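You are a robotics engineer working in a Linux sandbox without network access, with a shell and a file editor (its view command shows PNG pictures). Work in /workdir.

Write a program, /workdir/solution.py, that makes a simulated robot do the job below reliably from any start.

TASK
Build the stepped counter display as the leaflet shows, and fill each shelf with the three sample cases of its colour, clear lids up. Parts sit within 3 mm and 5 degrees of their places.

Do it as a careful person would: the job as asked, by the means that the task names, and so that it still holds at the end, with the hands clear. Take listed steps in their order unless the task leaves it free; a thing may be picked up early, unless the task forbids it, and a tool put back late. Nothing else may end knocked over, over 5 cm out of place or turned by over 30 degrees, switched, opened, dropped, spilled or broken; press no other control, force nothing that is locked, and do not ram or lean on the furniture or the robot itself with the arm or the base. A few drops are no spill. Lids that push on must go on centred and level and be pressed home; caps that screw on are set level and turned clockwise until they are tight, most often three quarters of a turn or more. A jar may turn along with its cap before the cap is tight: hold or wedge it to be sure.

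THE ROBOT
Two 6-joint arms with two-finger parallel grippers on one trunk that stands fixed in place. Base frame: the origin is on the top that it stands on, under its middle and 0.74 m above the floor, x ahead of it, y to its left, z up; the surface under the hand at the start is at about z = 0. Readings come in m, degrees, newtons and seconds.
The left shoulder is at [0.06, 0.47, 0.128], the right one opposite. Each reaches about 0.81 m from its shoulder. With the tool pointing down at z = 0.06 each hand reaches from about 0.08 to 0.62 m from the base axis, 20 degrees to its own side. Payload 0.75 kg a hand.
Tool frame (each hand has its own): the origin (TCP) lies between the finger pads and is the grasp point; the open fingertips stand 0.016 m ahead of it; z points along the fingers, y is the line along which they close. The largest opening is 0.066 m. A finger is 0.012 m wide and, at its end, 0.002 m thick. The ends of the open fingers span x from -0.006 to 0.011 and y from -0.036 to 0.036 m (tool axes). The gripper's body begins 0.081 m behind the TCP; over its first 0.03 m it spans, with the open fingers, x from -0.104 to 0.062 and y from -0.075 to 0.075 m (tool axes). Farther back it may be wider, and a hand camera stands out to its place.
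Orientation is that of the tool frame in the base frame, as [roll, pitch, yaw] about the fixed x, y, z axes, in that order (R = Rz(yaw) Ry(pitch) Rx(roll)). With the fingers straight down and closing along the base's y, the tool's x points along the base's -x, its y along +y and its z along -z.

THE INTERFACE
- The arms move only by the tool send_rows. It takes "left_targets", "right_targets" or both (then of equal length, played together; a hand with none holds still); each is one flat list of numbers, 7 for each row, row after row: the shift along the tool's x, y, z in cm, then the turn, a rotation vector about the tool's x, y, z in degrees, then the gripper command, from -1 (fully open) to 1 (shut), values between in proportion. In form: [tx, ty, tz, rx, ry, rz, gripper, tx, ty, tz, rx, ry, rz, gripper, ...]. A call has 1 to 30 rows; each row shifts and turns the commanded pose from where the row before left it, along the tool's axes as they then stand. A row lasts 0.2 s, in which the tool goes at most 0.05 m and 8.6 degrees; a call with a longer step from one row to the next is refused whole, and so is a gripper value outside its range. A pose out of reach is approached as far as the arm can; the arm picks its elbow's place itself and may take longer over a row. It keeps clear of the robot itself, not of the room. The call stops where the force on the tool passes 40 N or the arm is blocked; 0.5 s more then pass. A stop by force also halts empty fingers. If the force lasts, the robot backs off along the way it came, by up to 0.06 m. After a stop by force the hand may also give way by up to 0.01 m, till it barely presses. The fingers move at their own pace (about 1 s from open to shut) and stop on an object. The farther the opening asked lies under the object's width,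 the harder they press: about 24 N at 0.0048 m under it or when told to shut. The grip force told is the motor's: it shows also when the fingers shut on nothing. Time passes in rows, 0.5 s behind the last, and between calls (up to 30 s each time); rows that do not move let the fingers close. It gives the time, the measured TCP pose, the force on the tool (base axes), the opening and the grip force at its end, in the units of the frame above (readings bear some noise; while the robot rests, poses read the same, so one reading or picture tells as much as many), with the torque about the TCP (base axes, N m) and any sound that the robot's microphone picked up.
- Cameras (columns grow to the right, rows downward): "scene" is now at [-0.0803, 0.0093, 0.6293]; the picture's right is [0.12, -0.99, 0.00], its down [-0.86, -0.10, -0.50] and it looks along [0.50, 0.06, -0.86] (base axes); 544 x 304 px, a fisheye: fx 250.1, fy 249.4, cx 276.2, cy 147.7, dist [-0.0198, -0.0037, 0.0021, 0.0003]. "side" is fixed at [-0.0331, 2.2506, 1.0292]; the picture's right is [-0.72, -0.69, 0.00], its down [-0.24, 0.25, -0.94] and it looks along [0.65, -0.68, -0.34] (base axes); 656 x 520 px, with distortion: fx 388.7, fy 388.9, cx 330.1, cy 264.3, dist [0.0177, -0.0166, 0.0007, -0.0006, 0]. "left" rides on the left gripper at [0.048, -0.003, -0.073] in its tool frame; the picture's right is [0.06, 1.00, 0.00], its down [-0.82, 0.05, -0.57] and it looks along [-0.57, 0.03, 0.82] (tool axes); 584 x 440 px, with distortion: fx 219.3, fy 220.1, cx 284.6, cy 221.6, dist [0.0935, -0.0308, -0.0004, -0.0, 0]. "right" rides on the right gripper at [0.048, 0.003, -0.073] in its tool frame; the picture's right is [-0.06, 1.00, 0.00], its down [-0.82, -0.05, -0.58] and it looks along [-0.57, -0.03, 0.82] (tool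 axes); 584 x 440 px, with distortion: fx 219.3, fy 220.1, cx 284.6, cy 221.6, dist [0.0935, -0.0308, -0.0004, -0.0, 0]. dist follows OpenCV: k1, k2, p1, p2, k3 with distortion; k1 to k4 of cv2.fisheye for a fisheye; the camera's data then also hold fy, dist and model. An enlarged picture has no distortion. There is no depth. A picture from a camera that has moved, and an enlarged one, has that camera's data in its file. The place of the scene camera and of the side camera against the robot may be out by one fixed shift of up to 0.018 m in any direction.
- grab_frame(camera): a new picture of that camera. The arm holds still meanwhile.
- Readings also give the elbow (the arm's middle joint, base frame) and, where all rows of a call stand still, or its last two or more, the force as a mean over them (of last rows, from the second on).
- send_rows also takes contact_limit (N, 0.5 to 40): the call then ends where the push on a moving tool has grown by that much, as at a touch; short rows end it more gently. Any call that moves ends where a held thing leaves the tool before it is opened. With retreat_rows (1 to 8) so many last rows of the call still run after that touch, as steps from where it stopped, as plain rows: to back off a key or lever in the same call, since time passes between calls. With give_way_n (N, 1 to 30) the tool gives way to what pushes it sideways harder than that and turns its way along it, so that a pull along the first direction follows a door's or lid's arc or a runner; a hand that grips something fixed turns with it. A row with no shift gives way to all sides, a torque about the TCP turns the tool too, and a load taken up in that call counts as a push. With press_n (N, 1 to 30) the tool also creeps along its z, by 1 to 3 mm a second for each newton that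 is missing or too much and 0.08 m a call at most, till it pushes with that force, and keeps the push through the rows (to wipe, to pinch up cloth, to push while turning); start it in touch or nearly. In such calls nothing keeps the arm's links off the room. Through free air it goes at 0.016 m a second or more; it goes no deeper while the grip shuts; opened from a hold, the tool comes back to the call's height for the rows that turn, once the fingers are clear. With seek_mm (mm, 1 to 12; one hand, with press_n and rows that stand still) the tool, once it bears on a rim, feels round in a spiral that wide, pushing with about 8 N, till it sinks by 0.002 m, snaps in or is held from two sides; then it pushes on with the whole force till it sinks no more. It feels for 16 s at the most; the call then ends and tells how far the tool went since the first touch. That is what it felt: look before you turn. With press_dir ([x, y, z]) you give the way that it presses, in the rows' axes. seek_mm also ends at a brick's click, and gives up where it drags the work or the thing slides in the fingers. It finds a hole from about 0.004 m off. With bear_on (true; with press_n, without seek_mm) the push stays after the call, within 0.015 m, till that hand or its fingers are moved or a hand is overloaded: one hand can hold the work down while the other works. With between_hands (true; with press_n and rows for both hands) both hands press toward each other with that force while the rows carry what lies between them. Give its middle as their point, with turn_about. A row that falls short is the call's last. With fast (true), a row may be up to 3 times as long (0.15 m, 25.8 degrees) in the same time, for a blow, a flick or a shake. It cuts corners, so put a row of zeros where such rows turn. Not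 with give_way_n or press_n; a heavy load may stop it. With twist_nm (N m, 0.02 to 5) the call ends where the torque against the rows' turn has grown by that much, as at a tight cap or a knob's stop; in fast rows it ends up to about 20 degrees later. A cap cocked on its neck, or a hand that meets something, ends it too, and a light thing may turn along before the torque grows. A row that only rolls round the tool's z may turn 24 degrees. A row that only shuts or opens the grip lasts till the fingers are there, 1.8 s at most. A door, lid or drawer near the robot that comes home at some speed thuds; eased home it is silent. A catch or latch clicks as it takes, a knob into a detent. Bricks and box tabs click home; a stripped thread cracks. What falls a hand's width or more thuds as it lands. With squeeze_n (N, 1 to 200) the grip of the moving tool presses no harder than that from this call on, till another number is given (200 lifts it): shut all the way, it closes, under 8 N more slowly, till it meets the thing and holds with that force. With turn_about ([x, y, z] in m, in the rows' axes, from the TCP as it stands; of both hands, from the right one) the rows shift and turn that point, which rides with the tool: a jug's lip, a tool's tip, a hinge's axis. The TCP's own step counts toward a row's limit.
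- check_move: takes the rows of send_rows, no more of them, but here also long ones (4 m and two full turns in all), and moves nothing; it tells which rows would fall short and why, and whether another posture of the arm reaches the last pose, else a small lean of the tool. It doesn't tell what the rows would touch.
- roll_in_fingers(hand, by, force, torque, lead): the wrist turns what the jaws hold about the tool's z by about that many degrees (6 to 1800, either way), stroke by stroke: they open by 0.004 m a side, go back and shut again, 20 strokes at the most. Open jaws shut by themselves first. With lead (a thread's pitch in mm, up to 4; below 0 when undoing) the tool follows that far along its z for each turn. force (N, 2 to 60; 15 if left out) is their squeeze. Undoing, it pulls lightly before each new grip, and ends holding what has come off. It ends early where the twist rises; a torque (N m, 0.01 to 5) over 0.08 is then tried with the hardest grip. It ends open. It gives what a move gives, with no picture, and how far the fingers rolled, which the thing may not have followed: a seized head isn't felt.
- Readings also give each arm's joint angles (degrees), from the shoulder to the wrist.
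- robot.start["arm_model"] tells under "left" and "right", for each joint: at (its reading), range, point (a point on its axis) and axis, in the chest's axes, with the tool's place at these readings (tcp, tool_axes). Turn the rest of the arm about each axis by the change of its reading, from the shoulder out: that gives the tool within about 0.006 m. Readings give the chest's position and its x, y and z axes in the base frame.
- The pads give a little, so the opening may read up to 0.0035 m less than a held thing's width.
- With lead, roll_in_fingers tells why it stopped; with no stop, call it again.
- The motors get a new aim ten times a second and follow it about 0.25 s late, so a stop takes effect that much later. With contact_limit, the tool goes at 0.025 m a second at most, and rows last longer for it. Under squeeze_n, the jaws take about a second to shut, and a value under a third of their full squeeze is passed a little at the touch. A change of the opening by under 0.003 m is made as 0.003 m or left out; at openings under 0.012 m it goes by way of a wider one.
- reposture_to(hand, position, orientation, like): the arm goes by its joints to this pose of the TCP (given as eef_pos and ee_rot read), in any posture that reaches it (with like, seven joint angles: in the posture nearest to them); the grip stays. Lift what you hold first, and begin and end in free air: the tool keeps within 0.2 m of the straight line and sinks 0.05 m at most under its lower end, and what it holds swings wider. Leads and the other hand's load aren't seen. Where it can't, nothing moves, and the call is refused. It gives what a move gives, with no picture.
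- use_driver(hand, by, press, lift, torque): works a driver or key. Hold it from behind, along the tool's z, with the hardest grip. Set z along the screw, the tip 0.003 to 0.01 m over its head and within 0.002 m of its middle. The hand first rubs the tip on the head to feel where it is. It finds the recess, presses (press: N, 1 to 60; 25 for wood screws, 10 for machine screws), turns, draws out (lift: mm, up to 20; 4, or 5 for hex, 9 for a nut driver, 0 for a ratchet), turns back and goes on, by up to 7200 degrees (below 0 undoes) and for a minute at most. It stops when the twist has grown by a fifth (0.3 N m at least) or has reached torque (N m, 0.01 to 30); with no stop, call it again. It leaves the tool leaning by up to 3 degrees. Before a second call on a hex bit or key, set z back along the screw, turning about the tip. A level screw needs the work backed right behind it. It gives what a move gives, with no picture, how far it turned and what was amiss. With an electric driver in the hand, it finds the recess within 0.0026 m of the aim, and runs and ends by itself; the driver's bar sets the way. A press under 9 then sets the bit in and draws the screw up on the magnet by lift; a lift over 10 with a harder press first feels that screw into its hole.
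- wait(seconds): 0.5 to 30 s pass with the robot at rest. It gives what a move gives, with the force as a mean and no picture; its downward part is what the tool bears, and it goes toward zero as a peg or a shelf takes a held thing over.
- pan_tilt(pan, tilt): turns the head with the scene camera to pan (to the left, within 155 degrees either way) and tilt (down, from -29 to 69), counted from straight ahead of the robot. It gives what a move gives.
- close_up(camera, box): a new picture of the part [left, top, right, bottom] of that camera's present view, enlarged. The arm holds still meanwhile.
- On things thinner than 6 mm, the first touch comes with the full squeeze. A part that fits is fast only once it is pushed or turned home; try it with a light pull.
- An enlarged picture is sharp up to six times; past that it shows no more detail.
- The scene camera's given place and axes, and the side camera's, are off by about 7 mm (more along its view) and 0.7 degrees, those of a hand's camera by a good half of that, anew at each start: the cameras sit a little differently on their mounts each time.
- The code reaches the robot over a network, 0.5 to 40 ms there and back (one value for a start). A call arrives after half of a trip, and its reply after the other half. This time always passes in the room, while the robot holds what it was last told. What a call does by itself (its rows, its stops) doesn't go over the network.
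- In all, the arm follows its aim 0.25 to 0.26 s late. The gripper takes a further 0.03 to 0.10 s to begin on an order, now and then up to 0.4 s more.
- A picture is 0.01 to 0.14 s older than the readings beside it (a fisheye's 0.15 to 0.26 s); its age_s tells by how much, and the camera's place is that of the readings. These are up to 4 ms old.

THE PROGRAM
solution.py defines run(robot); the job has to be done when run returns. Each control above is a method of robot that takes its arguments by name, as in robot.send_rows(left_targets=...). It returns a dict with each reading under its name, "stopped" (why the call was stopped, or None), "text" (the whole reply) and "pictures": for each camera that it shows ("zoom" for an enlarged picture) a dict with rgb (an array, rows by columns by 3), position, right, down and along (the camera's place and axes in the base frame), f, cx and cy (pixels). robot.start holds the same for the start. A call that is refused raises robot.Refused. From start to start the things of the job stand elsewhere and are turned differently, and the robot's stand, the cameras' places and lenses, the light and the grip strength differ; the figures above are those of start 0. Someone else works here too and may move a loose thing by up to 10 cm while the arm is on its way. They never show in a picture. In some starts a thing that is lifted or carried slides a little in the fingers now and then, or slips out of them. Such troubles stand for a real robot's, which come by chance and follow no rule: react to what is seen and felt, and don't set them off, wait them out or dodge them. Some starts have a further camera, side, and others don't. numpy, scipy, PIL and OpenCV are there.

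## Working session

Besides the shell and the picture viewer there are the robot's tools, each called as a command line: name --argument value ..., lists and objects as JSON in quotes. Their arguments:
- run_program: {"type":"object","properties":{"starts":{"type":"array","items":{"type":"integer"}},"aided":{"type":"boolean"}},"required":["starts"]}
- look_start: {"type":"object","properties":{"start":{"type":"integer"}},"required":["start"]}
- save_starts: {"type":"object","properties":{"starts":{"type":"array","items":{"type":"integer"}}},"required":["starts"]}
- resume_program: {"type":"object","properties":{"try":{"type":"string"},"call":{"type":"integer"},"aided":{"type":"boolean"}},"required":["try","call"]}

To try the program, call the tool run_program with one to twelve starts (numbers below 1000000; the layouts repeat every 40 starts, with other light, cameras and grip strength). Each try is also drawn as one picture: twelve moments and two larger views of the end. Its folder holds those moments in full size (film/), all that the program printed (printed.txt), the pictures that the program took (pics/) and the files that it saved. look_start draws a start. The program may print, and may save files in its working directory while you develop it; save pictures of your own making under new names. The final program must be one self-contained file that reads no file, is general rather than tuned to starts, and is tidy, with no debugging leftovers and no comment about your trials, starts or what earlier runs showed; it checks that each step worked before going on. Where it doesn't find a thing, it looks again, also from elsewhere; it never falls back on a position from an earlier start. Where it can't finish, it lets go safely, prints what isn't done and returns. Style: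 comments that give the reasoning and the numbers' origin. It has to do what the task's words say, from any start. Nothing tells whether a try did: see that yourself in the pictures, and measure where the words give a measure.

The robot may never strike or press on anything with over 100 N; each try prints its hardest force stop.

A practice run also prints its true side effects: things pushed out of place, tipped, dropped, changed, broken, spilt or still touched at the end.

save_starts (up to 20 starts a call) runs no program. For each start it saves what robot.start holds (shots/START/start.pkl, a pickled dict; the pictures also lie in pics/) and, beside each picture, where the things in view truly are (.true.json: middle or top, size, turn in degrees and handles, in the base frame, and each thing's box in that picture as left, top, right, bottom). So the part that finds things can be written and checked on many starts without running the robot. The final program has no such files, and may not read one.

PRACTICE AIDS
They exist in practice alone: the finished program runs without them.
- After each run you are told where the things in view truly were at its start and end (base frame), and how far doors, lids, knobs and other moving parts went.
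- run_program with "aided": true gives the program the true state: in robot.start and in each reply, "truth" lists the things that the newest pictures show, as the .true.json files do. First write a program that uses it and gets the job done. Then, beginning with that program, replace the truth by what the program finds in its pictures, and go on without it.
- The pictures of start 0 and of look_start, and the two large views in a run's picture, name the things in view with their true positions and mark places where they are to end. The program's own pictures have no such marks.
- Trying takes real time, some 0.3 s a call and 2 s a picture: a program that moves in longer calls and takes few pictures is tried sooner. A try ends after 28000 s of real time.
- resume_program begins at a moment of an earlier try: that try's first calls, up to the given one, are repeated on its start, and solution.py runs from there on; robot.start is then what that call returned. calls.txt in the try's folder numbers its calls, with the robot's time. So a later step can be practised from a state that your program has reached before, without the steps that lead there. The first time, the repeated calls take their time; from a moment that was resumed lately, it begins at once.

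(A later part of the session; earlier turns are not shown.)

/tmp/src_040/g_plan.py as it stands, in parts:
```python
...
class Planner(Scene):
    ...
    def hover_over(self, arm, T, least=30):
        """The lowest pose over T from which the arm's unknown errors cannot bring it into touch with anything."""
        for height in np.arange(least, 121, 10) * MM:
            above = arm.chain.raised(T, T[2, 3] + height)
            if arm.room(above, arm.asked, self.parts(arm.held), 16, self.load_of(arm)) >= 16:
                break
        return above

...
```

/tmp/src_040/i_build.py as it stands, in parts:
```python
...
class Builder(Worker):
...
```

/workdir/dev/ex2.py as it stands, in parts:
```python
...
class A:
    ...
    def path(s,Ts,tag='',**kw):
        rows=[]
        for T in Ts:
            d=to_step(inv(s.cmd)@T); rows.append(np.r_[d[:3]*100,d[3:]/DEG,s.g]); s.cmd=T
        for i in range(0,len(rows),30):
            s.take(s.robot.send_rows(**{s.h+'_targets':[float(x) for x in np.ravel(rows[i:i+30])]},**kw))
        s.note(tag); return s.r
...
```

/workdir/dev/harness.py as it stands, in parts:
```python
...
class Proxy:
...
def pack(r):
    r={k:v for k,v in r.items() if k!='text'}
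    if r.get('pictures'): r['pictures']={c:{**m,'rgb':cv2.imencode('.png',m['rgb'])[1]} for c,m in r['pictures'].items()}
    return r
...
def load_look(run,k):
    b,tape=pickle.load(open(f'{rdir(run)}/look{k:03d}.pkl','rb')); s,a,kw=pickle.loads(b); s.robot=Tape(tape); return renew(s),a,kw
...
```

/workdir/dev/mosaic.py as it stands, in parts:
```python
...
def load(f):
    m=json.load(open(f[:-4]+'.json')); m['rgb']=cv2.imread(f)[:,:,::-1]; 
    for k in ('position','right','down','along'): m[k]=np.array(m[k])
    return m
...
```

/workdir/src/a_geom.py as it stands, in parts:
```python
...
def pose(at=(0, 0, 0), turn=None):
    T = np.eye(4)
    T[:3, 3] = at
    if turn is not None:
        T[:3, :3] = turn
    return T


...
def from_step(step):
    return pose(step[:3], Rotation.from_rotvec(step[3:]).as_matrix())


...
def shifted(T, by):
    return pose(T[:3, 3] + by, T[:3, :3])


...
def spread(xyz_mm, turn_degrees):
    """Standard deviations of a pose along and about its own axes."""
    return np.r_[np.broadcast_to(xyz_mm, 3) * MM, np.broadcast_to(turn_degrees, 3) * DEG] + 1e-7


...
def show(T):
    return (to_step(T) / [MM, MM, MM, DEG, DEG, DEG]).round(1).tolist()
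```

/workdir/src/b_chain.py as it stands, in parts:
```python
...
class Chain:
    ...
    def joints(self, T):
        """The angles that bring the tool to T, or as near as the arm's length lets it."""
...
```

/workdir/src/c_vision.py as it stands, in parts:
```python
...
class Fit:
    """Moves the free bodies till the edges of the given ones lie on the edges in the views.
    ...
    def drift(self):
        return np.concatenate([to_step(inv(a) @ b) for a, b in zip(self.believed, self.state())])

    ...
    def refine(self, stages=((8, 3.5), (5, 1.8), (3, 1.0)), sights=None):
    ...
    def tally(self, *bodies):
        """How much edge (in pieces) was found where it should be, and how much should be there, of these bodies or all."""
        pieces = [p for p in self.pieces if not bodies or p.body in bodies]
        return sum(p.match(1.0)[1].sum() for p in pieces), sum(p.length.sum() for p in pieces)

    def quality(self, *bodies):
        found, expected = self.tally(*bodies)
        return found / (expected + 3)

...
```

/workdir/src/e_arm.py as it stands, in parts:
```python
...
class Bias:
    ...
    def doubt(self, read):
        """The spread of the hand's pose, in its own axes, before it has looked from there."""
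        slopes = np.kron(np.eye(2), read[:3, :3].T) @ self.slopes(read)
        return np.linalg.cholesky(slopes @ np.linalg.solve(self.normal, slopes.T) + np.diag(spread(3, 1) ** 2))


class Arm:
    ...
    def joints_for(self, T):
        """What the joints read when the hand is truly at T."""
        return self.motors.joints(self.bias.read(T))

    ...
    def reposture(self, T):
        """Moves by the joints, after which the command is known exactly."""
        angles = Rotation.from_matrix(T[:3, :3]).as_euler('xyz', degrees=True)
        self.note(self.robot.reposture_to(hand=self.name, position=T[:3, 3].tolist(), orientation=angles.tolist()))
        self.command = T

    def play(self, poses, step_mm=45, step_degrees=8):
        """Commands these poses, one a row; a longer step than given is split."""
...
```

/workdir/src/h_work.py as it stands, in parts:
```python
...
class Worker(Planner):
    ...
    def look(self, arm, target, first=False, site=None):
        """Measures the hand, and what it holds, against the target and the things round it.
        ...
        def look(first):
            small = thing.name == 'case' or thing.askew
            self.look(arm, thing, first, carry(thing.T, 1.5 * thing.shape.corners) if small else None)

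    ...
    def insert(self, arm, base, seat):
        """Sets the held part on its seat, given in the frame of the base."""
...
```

```bash
cd /workdir/dev; cat > t27.py <<'E'
from harness import *
import h_work,time
h_work.log=print
H=c_vision.Fit.hunt
def hunt(self,*a,**k):
    r=H(self,*a,**k); print('   hunt',self.results,(self.drift()/[MM,MM,MM,DEG,DEG,DEG]).round(1)); return r
c_vision.Fit.hunt=hunt
s,a,kw=load_look('41:8',3); t=time.time(); fit=s.look(*a,**kw); print(time.time()-t)
arm=a[0]; L=arm.hand.local.copy()
v=fit.sights[0][0]
for dx in range(-50,11,5):
    arm.hand.local=L@pose((dx*MM,0,0))
    f=Fit([(v,fit.sights[0][1])],{arm.hand:spread(3,1)},fit.blockers).refine()
    print(dx,show(arm.hand.local),np.round(f.tally(),0),round(f.quality(),2))
print(np.sqrt(np.diag(arm.bias.doubt(arm.reading.T)@arm.bias.doubt(arm.reading.T).T))/[MM,MM,MM,DEG,DEG,DEG])
E
python3 t27.py
```

```text
   hunt [26, 105, 105, 105, 104, 104, 105, 105] [14.1  5.3  0.8 -0.5 -1.4 -1.3]
look right plinth q0.76 all0.76 [[26, 105, 105]]  by [14.9, 5.6, 1.1, -0.4, -1.5, -1.3] 
0.639009952545166
-50 [-32.4, 5.4, 1.3, -0.4, -1.4, -1.3] [137. 175.] 0.77
-45 [-31.3, 5.4, 1.3, -0.3, -1.5, -1.3] [140. 179.] 0.77
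-40 [-19.8, 5.5, 1.3, -0.3, -1.4, -1.2] [148. 182.] 0.8
-35 [-19.0, 5.3, 1.0, -0.4, -1.5, -1.3] [148. 182.] 0.8
-30 [-18.1, 4.9, 0.3, -0.7, -1.5, -1.2] [149. 183.] 0.8
-25 [-16.9, 4.8, 0.1, -0.7, -1.6, -1.3] [150. 182.] 0.81
-20 [-6.2, 5.5, 1.1, -0.4, -1.5, -1.3] [145. 182.] 0.78
-15 [-1.4, 5.4, 1.0, -0.4, -1.5, -1.3] [143. 182.] 0.77
-10 [-0.0, 5.8, 1.4, -0.3, -1.7, -1.4] [145. 187.] 0.76
-5 [13.2, 5.3, 0.8, -0.5, -1.3, -1.2] [142. 183.] 0.76
0 [15.0, 5.6, 1.2, -0.4, -1.5, -1.3] [142. 184.] 0.76
5 [16.0, 5.7, 1.3, -0.3, -1.6, -1.3] [144. 186.] 0.76
10 [24.3, 5.9, 1.6, -0.2, -1.5, -1.3] [136. 191.] 0.7
[3.35 3.35 3.35 1.07 1.07 1.08]
```

```bash
cd /workdir; cat dev/why.py; for s in 10 5 7; do dev/lg 41:$s 'STATE|FILL header|TROUBLE|stand|now|stroke' 170| awk '/FILL header/{f=1} f{print} !f{l=$0} /FILL header/&&!p{print "prev:",l;p=1}' | head -14; echo; done
```

```text
# why.py RUN:start STATE name colour : why choose() finds no way
from harness import *
import i_build
from i_build import *
class R:
    start=None; Refused=Exception
s=load_state(R(),sys.argv[1],sys.argv[2])
name,colour,base,seat=s.places()[0]; print(name,colour,'plinth',show(s.plinth.T))
for t in s.things: 
    if t.name in('easel','tray','header','shelf','holder'): print(t.name,t.colour,show(t.T))
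def detail(arm,T,op,parts):
    sl=arm.chain.slack(arm.chain.joints(T))
    if sl<0: return f'slack {sl:.0f}'
    rb=min((arm.room(T,op,[b],28),b.name) for b in s.bulky(arm)); rp=min((arm.room(T,op,[b],5),b.name) for b in parts)
    return f'slack {sl:.0f} bulky {rb[0]:.0f} {rb[1]} parts {rp[0]:.1f} {rp[1]}'
for part in [p for p in s.named(name,colour) if p.seat is None]:
  for arm in s.arms[::-1][:int(sys.argv[3]) if len(sys.argv)>3 else 1]:
    _,ops,ways=GRIPS[name]
    for hold,cost in ways[::int(sys.argv[4]) if len(sys.argv)>4 else 2]:
        a=max((s.ease(arm,part.T@f@hold,ops[-1]),detail(arm,part.T@f@hold,ops[-1],s.parts())) for f in part.shape.alike)
        b=max((s.ease(arm,base.T@seat@f@hold,ops[-1],s.parts(part)),detail(arm,base.T@seat@f@hold,ops[-1],s.parts(part))) for f in part.shape.alike)
        print(arm.name,(carry(hold,TIP)/MM).round(0),round(tilt_of(hold@pose(turn=rot('x',180)))*np.sign(cost<.25 or -1)),'| take',a[1],'| set',b[1])
FILL header blue [-77.0 0.0 81.0] right 0 [428.2 -248.3 4.0 0.0 0.0 167.8] False
prev: STATE 17 call 879
TROUBLE no hand can bring the blue header to its place
STATE 18 call 879
FILL header blue [-77.0 0.0 81.0] right 0.88 [428.2 -248.2 4.0 0.0 0.0 167.8] [-0.0 -4.1 68.1 -110.4 110.4 29.6]
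TROUBLE the right arm stopped: stopped in row 23 (right hand): the force on the tool passed its limit at 40 N (the readings are from after the stop); the commanded pose i
STATE 19 call 925
STATE 20 call 975

FILL header blue [-77.0 0.0 81.0] right 0 [391.2 -274.6 4.0 0.0 0.0 -1.3] False
prev: STATE 18 call 941
TROUBLE no hand can bring the blue header to its place
STATE 19 call 941
FILL header blue [-77.0 0.0 81.0] right 0.9 [391.0 -274.5 4.0 0.0 0.0 -1.1] [-0.0 -2.7 68.4 -113.4 113.4 25.1]
STATE 20 call 1005

FILL header blue [-77.0 0.0 81.0] right 0 [430.1 -312.3 4.0 0.0 0.0 8.8] False
prev: STATE 20 call 982
TROUBLE no hand can bring the blue header to its place
STATE 21 call 982
FILL header blue [-77.0 0.0 81.0] right 0.82 [430.2 -312.4 4.0 0.0 0.0 8.8] [-0.0 -8.1 66.5 -100.8 100.8 41.8]
STATE 22 call 1084
```

```bash
cd /workdir; awk '/STATE 18/,/STATE 19/' runs/041_start10/log.txt | grep -v "^refind" | cut -c1-420 | sed 's/, / /g' | tail -32; sed -n 915,926p runs/041_start10/calls.txt
```

```text
STATE 18 call 879
display [('sh' 0.84) ('sh' 0.88) ('ch' 0.68) ('ch' 0.66) ('sh' 0.87) ('ca' 0.59) ('ca' 0.51) ('ca' 0.58) ('ca' 0.6) ('ca' 0.67) ('ca' 0.66) ('ca' 0.61) ('ca' 0.58) ('ca' 0.6)]
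FILL header blue [-77.0 0.0 81.0] right 0.88 [428.2 -248.2 4.0 0.0 0.0 167.8] [-0.0 -4.1 68.1 -110.4 110.4 29.6]
   ov 99 after call 892
look right header q0.65 all0.81 [[30 29 29]]  by [1.2 -2.5 4.8 -0.6 -0.2 -0.3] 
  steer [-68.0 -25.4 -48.5 0.5 4.0 -13.9]
  steer [-17.3 -23.4 -18.3 1.4 0.4 -1.9]
  steer [0.8 -12.4 -4.4 0.2 0.1 -0.0]
  steer [2.1 -2.7 -0.9 0.2 0.2 0.3]
  steer [1.8 -0.4 -0.9 0.1 0.2 0.2]
  steer [1.8 0.9 -0.5 -0.1 0.4 0.3]
  steer [1.4 1.9 -0.2 -0.1 0.5 0.4]
  steer [1.5 1.2 1.4 0.1 0.3 0.3]
   ov 100 after call 904
look right header q0.77 all0.82 [[25 48 47]]  by [0.9 1.5 -1.5 0.6 -1.1 -0.1] 
  steer [-6.3 2.2 -12.8 0.8 -0.8 0.2]
  steer [-3.9 0.4 -5.1 0.9 -1.0 0.6]
  steer [-1.8 -0.1 -2.6 0.7 -0.7 0.7]
  steer [-4.8 -1.5 -8.5 0.7 -0.7 0.7]
  steer [-1.9 -0.7 -5.7 0.4 -0.4 0.8]
  steer [0.2 -0.8 -1.3 0.5 -0.4 0.9]
at header [0.8 -1.1 -0.2 0.5 -0.5 0.9]
opening 2.9
lifted 2.8 [391.4 -268.9 125.8 9.8 -9.8 178.5]
   ov 101 after call 916
look right plinth q0.70 all0.73 [[140] [61 90 87] [35 35 35]] held0.77 by [-1.7 1.7 -1.4 -0.5 -1.0 -0.2] [2.7 -0.0 4.9 -0.1 0.1 0.1]
  seen [51.8 -342.9 119.8 -19.8 3.7 -118.2]
  steer [32.1 -372.8 24.6 -20.8 7.2 -126.0]
TROUBLE the right arm stopped: stopped in row 23 (right hand): the force on the tool passed its limit at 40 N (the readings are from after the stop); the commanded pose is now the measured one
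STATE 19 call 925
915 973.1 s send_rows
916 974.7 s send_rows
917 975.7 s wait
918 975.7 s close_up
919 975.8 s close_up
920 975.8 s close_up
921 980.0 s send_rows
922 980.7 s send_rows
923 984.8 s send_rows
924 989.9 s send_rows
925 990.6 s reposture_to
926 991.6 s wait
```

```bash
cd /workdir/dev; cat > t28.py <<'E'
from harness import *
import h_work
from i_build import *
s,a,kw=load_look('41:10',99); arm=a[0]; th=a[1]
r=s.robot.t[0]; print('read q',r['right_joint angles'],'cmd q',arm.motors.joints(arm.command), 'cmd',show(arm.command),'read',show(arm.reading.T))
hold=from_step(np.array([-0.0,-4.1,68.1,-110.4,110.4,29.6])*[MM,MM,MM,DEG,DEG,DEG])
T=th.T@hold; print('take q',arm.chain.joints(T),arm.joints_for(T))
H=s.hover_over(arm,T); print('hover',show(H),arm.joints_for(H))
for k in (100,101):
    s,a,kw=load_look('41:10',k); arm=a[0]
    r=s.robot.t[0]; print('read q',r['right_joint angles'],'cmd q',arm.motors.joints(arm.command), 'cmd',show(arm.command),'read',show(arm.reading.T))
import json
print(pickle.load(open('/workdir/shots/0/start.pkl','rb'))['arm_model']['right'])
E
python3 t28.py | cut -c1-1200
```

```text
read q [38.7, 23.0, 0.0, 52.7, -25.4, 125.5, 120.8] cmd q [ 41.66  31.34  69.47 -23.32 104.62 145.86] cmd [423.7, -248.8, 132.1, 120.4, 92.4, -32.0] read [405.2, -282.8, 283.9, 114.1, 108.2, -34.6]
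take q [ 40.28  34.29  74.28 -17.83  95.75 144.54] [ 41.64  34.53  74.63 -23.13  97.53 148.24]
hover [429.1, -244.2, 122.1, 122.9, 99.1, -32.9] [ 41.69  31.82  69.47 -23.53 105.01 145.77]
read q [41.1, 33.8, 0.0, 70.7, -22.7, 102.0, 146.8] cmd q [ 39.6   51.08  54.18 -26.11 103.44 158.75] cmd [476.3, -236.7, 35.1, 125.9, 74.6, -31.4] read [427.0, -249.9, 105.1, 120.7, 92.2, -33.5]
read q [32.6, 8.4, 0.0, 74.5, -22.9, 113.9, 95.3] cmd q [41.13 41.26 37.57  0.57 72.8  -8.15] cmd [534.7, -52.9, 196.6, -63.6, 138.7, 11.7] read [385.7, -346.0, 276.8, 92.7, 134.8, -36.2]
{'at': [54.73, 33.01, 0.0, 40.72, 0.05, 107.27, 54.48], 'range': [[-175.0, 175.0], [-104.0, 70.0], [0.0, 0.0], [2.0, 178.0], [-175.0, 175.0], [-105.0, 126.0], [-175.0, 175.0]], 'point': [[0.06, -0.47, -0.048], [0.06, -0.47, 0.0], [0.06, -0.47, 0.0], [0.1832, -0.2958, 0.2192], [0.2941, -0.139, 0.2752], [0.3495, -0.0607, 0.3032], [0.3484, -0.0621, 0.1985]], 'axis': [[0.0, 0.0, 1.0], [-0.8164, 0.5774, 0.0], [0.0, 0.0, 0.0], [-0.8164, 0.5774, 0.0], [0.5543, 0.7838, 0.2801], [-0.8166, 0.5773, 0.0008], [-0.0107, -0.0138, -0.9998]], 'slides': [False, False, False, False, False, False, False], 'tcp': [0.3474, -0.0634, 0.1035], 'tool_axes': [[-0.9999, -0.0037, 0.0099], [-0.0039, 0.9999, -0.0137], [-0.0099, -0.0138, -0.9999]]}
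```

```bash
cd /workdir; cat > solution.py <<'E'
import sys; sys.path.insert(0,'/workdir/dev')
from harness import *
from i_build import *
@guarded
def run(robot):
    robot=Proxy(robot); b=Builder(robot); arm=b.right
    arm.reposture(pose((0.33,-0.42,0.27),DOWN))
    q=arm.motors.joints(arm.command); print(q.round(1))
    up=shifted(arm.command,np.array([-0.04,0,0.08])); print(arm.motors.joints(up).round(1))
    start=arm.command
    arm.play([up,start],10)
    r=robot.last; print({k:v for k,v in r.items() if k not in('pictures','text') and 'left' not in k}.keys()); print(r['stopped']); print(r['text'][:700]); print(show(arm.command),show(arm.reading.T))
E
```

```text
(no output)
```

run_program --starts '[0]'

```text
start 0: the program ran to its end; ended at 6 s after 2 calls; force stops 0; side effects: none; picture: runs/042_start0/film.png
truly, at the start (base frame, m): display plinth middle [0.52, 0.017, 0.011], turned 100.0 degrees; stepped cheek middle [0.53, 0.187, 0.055], turned 90.0 degrees; stepped cheek middle [0.53, 0.235, 0.055], turned 90.0 degrees; display shelf middle [0.562, -0.266, 0.009], turned 102.0 degrees; sample case middle [0.53, 0.345, 0.013], turned 83.0 degrees; sample case middle [0.605, 0.285, 0.013], turned 83.0 degrees; sample case middle [0.364, 0.391, 0.009], turned 147.0 degrees; display shelf middle [0.49, -0.282, 0.009], turned 102.0 degrees; sample case middle [0.605, 0.405, 0.013], turned 93.0 degrees; sample case middle [0.427, 0.28, 0.013], turned -6.0 degrees; sample case middle [0.53, 0.285, 0.013], turned 98.0 degrees; display shelf middle [0.635, -0.251, 0.009], turned 102.0 degrees; sample case middle [0.469, 0.39, 0.013], turned 44.0 degrees; sample case middle [0.552, 0.422, 0.013], turned 163.0 degrees;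 sample case middle [0.605, 0.345, 0.013], turned 88.0 degrees; header sign middle [0.429, -0.294, 0.042], turned 102.0 degrees
truly, at the end (base frame, m): display plinth middle [0.52, 0.017, 0.011], turned 100.0 degrees; stepped cheek middle [0.53, 0.187, 0.055], turned 90.0 degrees; stepped cheek middle [0.53, 0.235, 0.055], turned 90.0 degrees; display shelf middle [0.562, -0.266, 0.009], turned 102.0 degrees; sample case middle [0.53, 0.345, 0.013], turned 83.0 degrees; sample case middle [0.605, 0.285, 0.013], turned 83.0 degrees; sample case middle [0.364, 0.391, 0.009], turned 147.0 degrees; display shelf middle [0.49, -0.282, 0.009], turned 102.0 degrees; sample case middle [0.605, 0.405, 0.013], turned 93.0 degrees; sample case middle [0.427, 0.28, 0.013], turned -6.0 degrees; sample case middle [0.53, 0.285, 0.013], turned 98.0 degrees; display shelf middle [0.635, -0.251, 0.009], turned 102.0 degrees; sample case middle [0.469, 0.39, 0.013], turned 44.0 degrees; sample case middle [0.552, 0.422, 0.013], turned 163.0 degrees; sample case middle [0.605, 0.345, 0.013], turned 88.0 degrees; header sign middle [0.429, -0.294, 0.042], turned 102.0 degrees
[ 10.5 -15.6  98.5  -0.   97.1  10.5]
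[ 12.3 -18.8  85.5  -0.  113.3  12.3]
dict_keys(['stopped', 'time', 'right_eef_pos', 'right_ee_rot', 'right_force', 'right_ft_torque', 'right_gripper_width', 'right_finger_force', 'right_joint angles', 'right_elbow', "right joints allow a turn about the tool's z of", 'chest position', 'chest axes', 'head pan, tilt'])
None
time: 6.1
left_eef_pos: [0.2992, 0.1884, 0.2897]
left_ee_rot: [179.4, -0.6, 179.9]
left_force: [-0.8, 0.6, -0.6]
left_ft_torque: [0.08, 0.01, -0.01]
left_gripper_width: 0.066
left_finger_force: 0.1
left_joint angles: [49.6, 3.9, 0.0, 73.3, 0.1, 103.7, 49.5]
left_elbow: [0.1121, 0.409, 0.4228]
right_eef_pos: [0.3288, -0.4202, 0.2691]
right_ee_rot: [-179.9, -0.4, 179.9]
right_force: [-0.3, -0.3, 3.5]
right_ft_torque: [0.01, 0.27, -0.03]
right_gripper_width: 0.066
right_finger_force: 0.1
right_joint angles: [10.5, -15.5, 0.0, 98.6, 0.0, 97.4, 10.6]
right_elbow: [0.0371, -0.4739, 0.433]
right joints allow a turn about the tool's z of: [160.0, -180.0]
chest position: [0.0, 0.0001, 0.1281]
chest a
[330.0, -420.0, 270.0, 0.0, 180.0, 0.0] [328.8, -420.2, 269.1, -0.2, -179.6, 0.2]
```

```bash
cd /workdir; sed -i 's/\[-0.04,0,0.08\]/[-0.04,0,0.19]/; s/arm.play(\[up,start\],10)/arm.play([up,start],15)/; s/print({k:v.*keys()); //; s/print(r\[.text.\]\[:700\])/print([l for l in r["text"].splitlines() if not l.startswith(("left_","right_","chest"))])/' solution.py; cat solution.py | tail -3
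```

```text
    start=arm.command
    arm.play([up,start],15)
    r=robot.last; print(r['stopped']); print([l for l in r["text"].splitlines() if not l.startswith(("left_","right_","chest"))]); print(show(arm.command),show(arm.reading.T))
```

run_program --starts '[0]'

```text
start 0: the program ran to its end; ended at 4 s after 2 calls; force stops 0; side effects: none; picture: runs/043_start0/film.png
truly, at the start (base frame, m): display plinth middle [0.52, 0.017, 0.011], turned 100.0 degrees; stepped cheek middle [0.53, 0.187, 0.055], turned 90.0 degrees; stepped cheek middle [0.53, 0.235, 0.055], turned 90.0 degrees; display shelf middle [0.562, -0.266, 0.009], turned 102.0 degrees; sample case middle [0.53, 0.345, 0.013], turned 83.0 degrees; sample case middle [0.605, 0.285, 0.013], turned 83.0 degrees; sample case middle [0.364, 0.391, 0.009], turned 147.0 degrees; display shelf middle [0.49, -0.282, 0.009], turned 102.0 degrees; sample case middle [0.605, 0.405, 0.013], turned 93.0 degrees; sample case middle [0.427, 0.28, 0.013], turned -6.0 degrees; sample case middle [0.53, 0.285, 0.013], turned 98.0 degrees; display shelf middle [0.635, -0.251, 0.009], turned 102.0 degrees; sample case middle [0.469, 0.39, 0.013], turned 44.0 degrees; sample case middle [0.552, 0.422, 0.013], turned 163.0 degrees; sample case middle [0.605, 0.345, 0.013], turned 88.0 degrees; header sign middle [0.429, -0.294, 0.042], turned 102.0 degrees
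truly, at the end (base frame, m): display plinth middle [0.52, 0.017, 0.011], turned 100.0 degrees; stepped cheek middle [0.53, 0.187, 0.055], turned 90.0 degrees; stepped cheek middle [0.53, 0.235, 0.055], turned 90.0 degrees; display shelf middle [0.562, -0.266, 0.009], turned 102.0 degrees; sample case middle [0.53, 0.345, 0.013], turned 83.0 degrees; sample case middle [0.605, 0.285, 0.013], turned 83.0 degrees; sample case middle [0.364, 0.391, 0.009], turned 147.0 degrees; display shelf middle [0.49, -0.282, 0.009], turned 102.0 degrees; sample case middle [0.605, 0.405, 0.013], turned 93.0 degrees; sample case middle [0.427, 0.28, 0.013], turned -6.0 degrees; sample case middle [0.53, 0.285, 0.013], turned 98.0 degrees; display shelf middle [0.635, -0.251, 0.009], turned 102.0 degrees; sample case middle [0.469, 0.39, 0.013], turned 44.0 degrees; sample case middle [0.552, 0.422, 0.013], turned 163.0 degrees; sample case middle [0.605, 0.345, 0.013], turned 88.0 degrees; header sign middle [0.429, -0.294, 0.042], turned 102.0 degrees
[ 10.5 -15.6  98.5  -0.   97.1  10.5]
[ 12.3  -3.5  43.8  -0.  139.7  12.3]
None
['time: 4.5', 'right hand out of reach, approached as far as the arm can: row 10 (row 10: joint 5 at its end (1 is at the shoulder); short by 0.006 m and 0.0 degrees)', "right joints allow a turn about the tool's z of: [160.0, -180.0]", 'head pan, tilt: [6.7, 59.7]']
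[330.0, -420.0, 270.0, 0.0, 180.0, 0.0] [300.2, -419.9, 405.5, 0.2, -179.4, 0.2]
```

```bash
cd /workdir; grep -h "TROUBLE" runs/0[34]*/log.txt | cut -c1-110 | sort | uniq -c | sort -rn | head -20; python3 - <<'E'
import glob,re,numpy as np
for f in sorted(glob.glob('/workdir/runs/04[01]_start*/log.txt')):
    out=[];cur=None;prev=None
    for l in open(f):
        if l.startswith('FILL'): cur=l.split()[1]; prev=np.zeros(6)
        if l.startswith('look') and 'held' in l:
            p=np.array(eval(re.findall(r'\[[^\[\]]*\]',l)[-1]))
            if prev is not None and (np.abs(p-prev)[[0,2]].max()>3.5 or abs(p-prev)[4]>3): out.append(f'{cur}{(p-prev)[[0,2,4]].round(1).tolist()}')
            prev=p
        if l.startswith('refind'):
            p=np.array(eval(re.findall(r'\[[^\[\]]*\]',l)[-1]))
            if 'GONE' in l or np.abs(p[:2]).max()>12: out.append('R:'+l.split()[1]+str(p[[0,1,5]].round().tolist())+('G' if 'GONE' in l else ''))
    print(f[14:25],*out[:10])
E
```

```text
     34 TROUBLE the plinth is not where it was
     12 TROUBLE no hand can bring the pink shelf to its place
     10 TROUBLE no hand can slide the shelf
      7 TROUBLE the wood cheek is nowhere to be seen
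      6 TROUBLE the shelf is not where it was
      6 TROUBLE the fingers missed the plinth
      5 TROUBLE the fingers do not get round the plinth
      4 TROUBLE the shelf has turned too far in the fingers
      3 TROUBLE no hand can bring the blue header to its place
      2 TROUBLE the cheek has turned too far in the fingers
      1 TROUBLE the right arm stopped: stopped in row 6 (right hand): the force on the tool passed its limit at 58 N (
      1 TROUBLE the right arm stopped: stopped in row 28 (right hand): the force on the tool passed its limit at 47 N 
      1 TROUBLE the right arm stopped: stopped in row 23 (right hand): the force on the tool passed its limit at 40 N 
      1 TROUBLE the left arm stopped: stopped in row 8 (left hand): the arm was blocked (upper arm on something outsid
      1 TROUBLE the case is not where it was
040_start0/ shelf[-0.9, 0.6, 3.8] shelf[0.7, -0.7, -3.4] shelf[1.7, -1.0, -6.9] shelf[1.7, -1.2, -7.7] shelf[-0.7, -5.7, -0.7] shelf[3.0, -2.4, -11.2] case[0.7, 5.0, 4.0] header[-0.6, 1.8, 4.6]
040_start10 R:plinth[18.0, -0.0, 10.0] shelf[2.0, -1.2, -8.6] header[1.4, -1.0, -5.3] header[0.7, -0.5, -3.8] header[1.4, -1.1, -5.6]
040_start3/ header[-10.4, -11.2, -0.6] header[-0.4, -2.1, -4.1]
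040_start5/ header[-0.8, 3.6, -0.8]
041_start10 header[2.7, 4.9, 0.1]
041_start2/ R:shelf[-45.0, 4.0, 1.0] shelf[18.1, -0.1, 0.1] case[0.6, 4.4, 1.5]
041_start4/ cheek[1.0, -0.4, -4.1] R:plinth[-22.0, -7.0, 2.0] R:cheek[-2.0, -1.0, 1.0]G R:case[6.0, 14.0, -3.0] R:case[15.0, 7.0, -0.0] R:case[-5.0, 16.0, -1.0]
041_start5/ cheek[1.1, -1.2, -3.1]
041_start6/
041_start7/ R:case[57.0, -12.0, -6.0] header[3.7, -0.8, -0.5]
041_start8/ R:plinth[46.0, 12.0, -0.0] cheek[2.7, 5.3, -1.5] R:plinth[19.0, -32.0, 1.0] R:plinth[44.0, -10.0, 15.0]G R:plinth[40.0, -3.0, 11.0]G R:easel[-18.0, 7.0, 1.0] R:plinth[43.0, -6.0, 19.0] shelf[-20.7, 2.5, -1.1] R:shelf[-2.0, -22.0, 1.0] R:shelf[2.0, -25.0, 2.0]
041_start9/ header[-3.8, -1.5, -6.8] header[1.0, 3.7, 2.7] header[-0.5, -4.3, -5.3] header[2.7, 4.5, 1.2]
```

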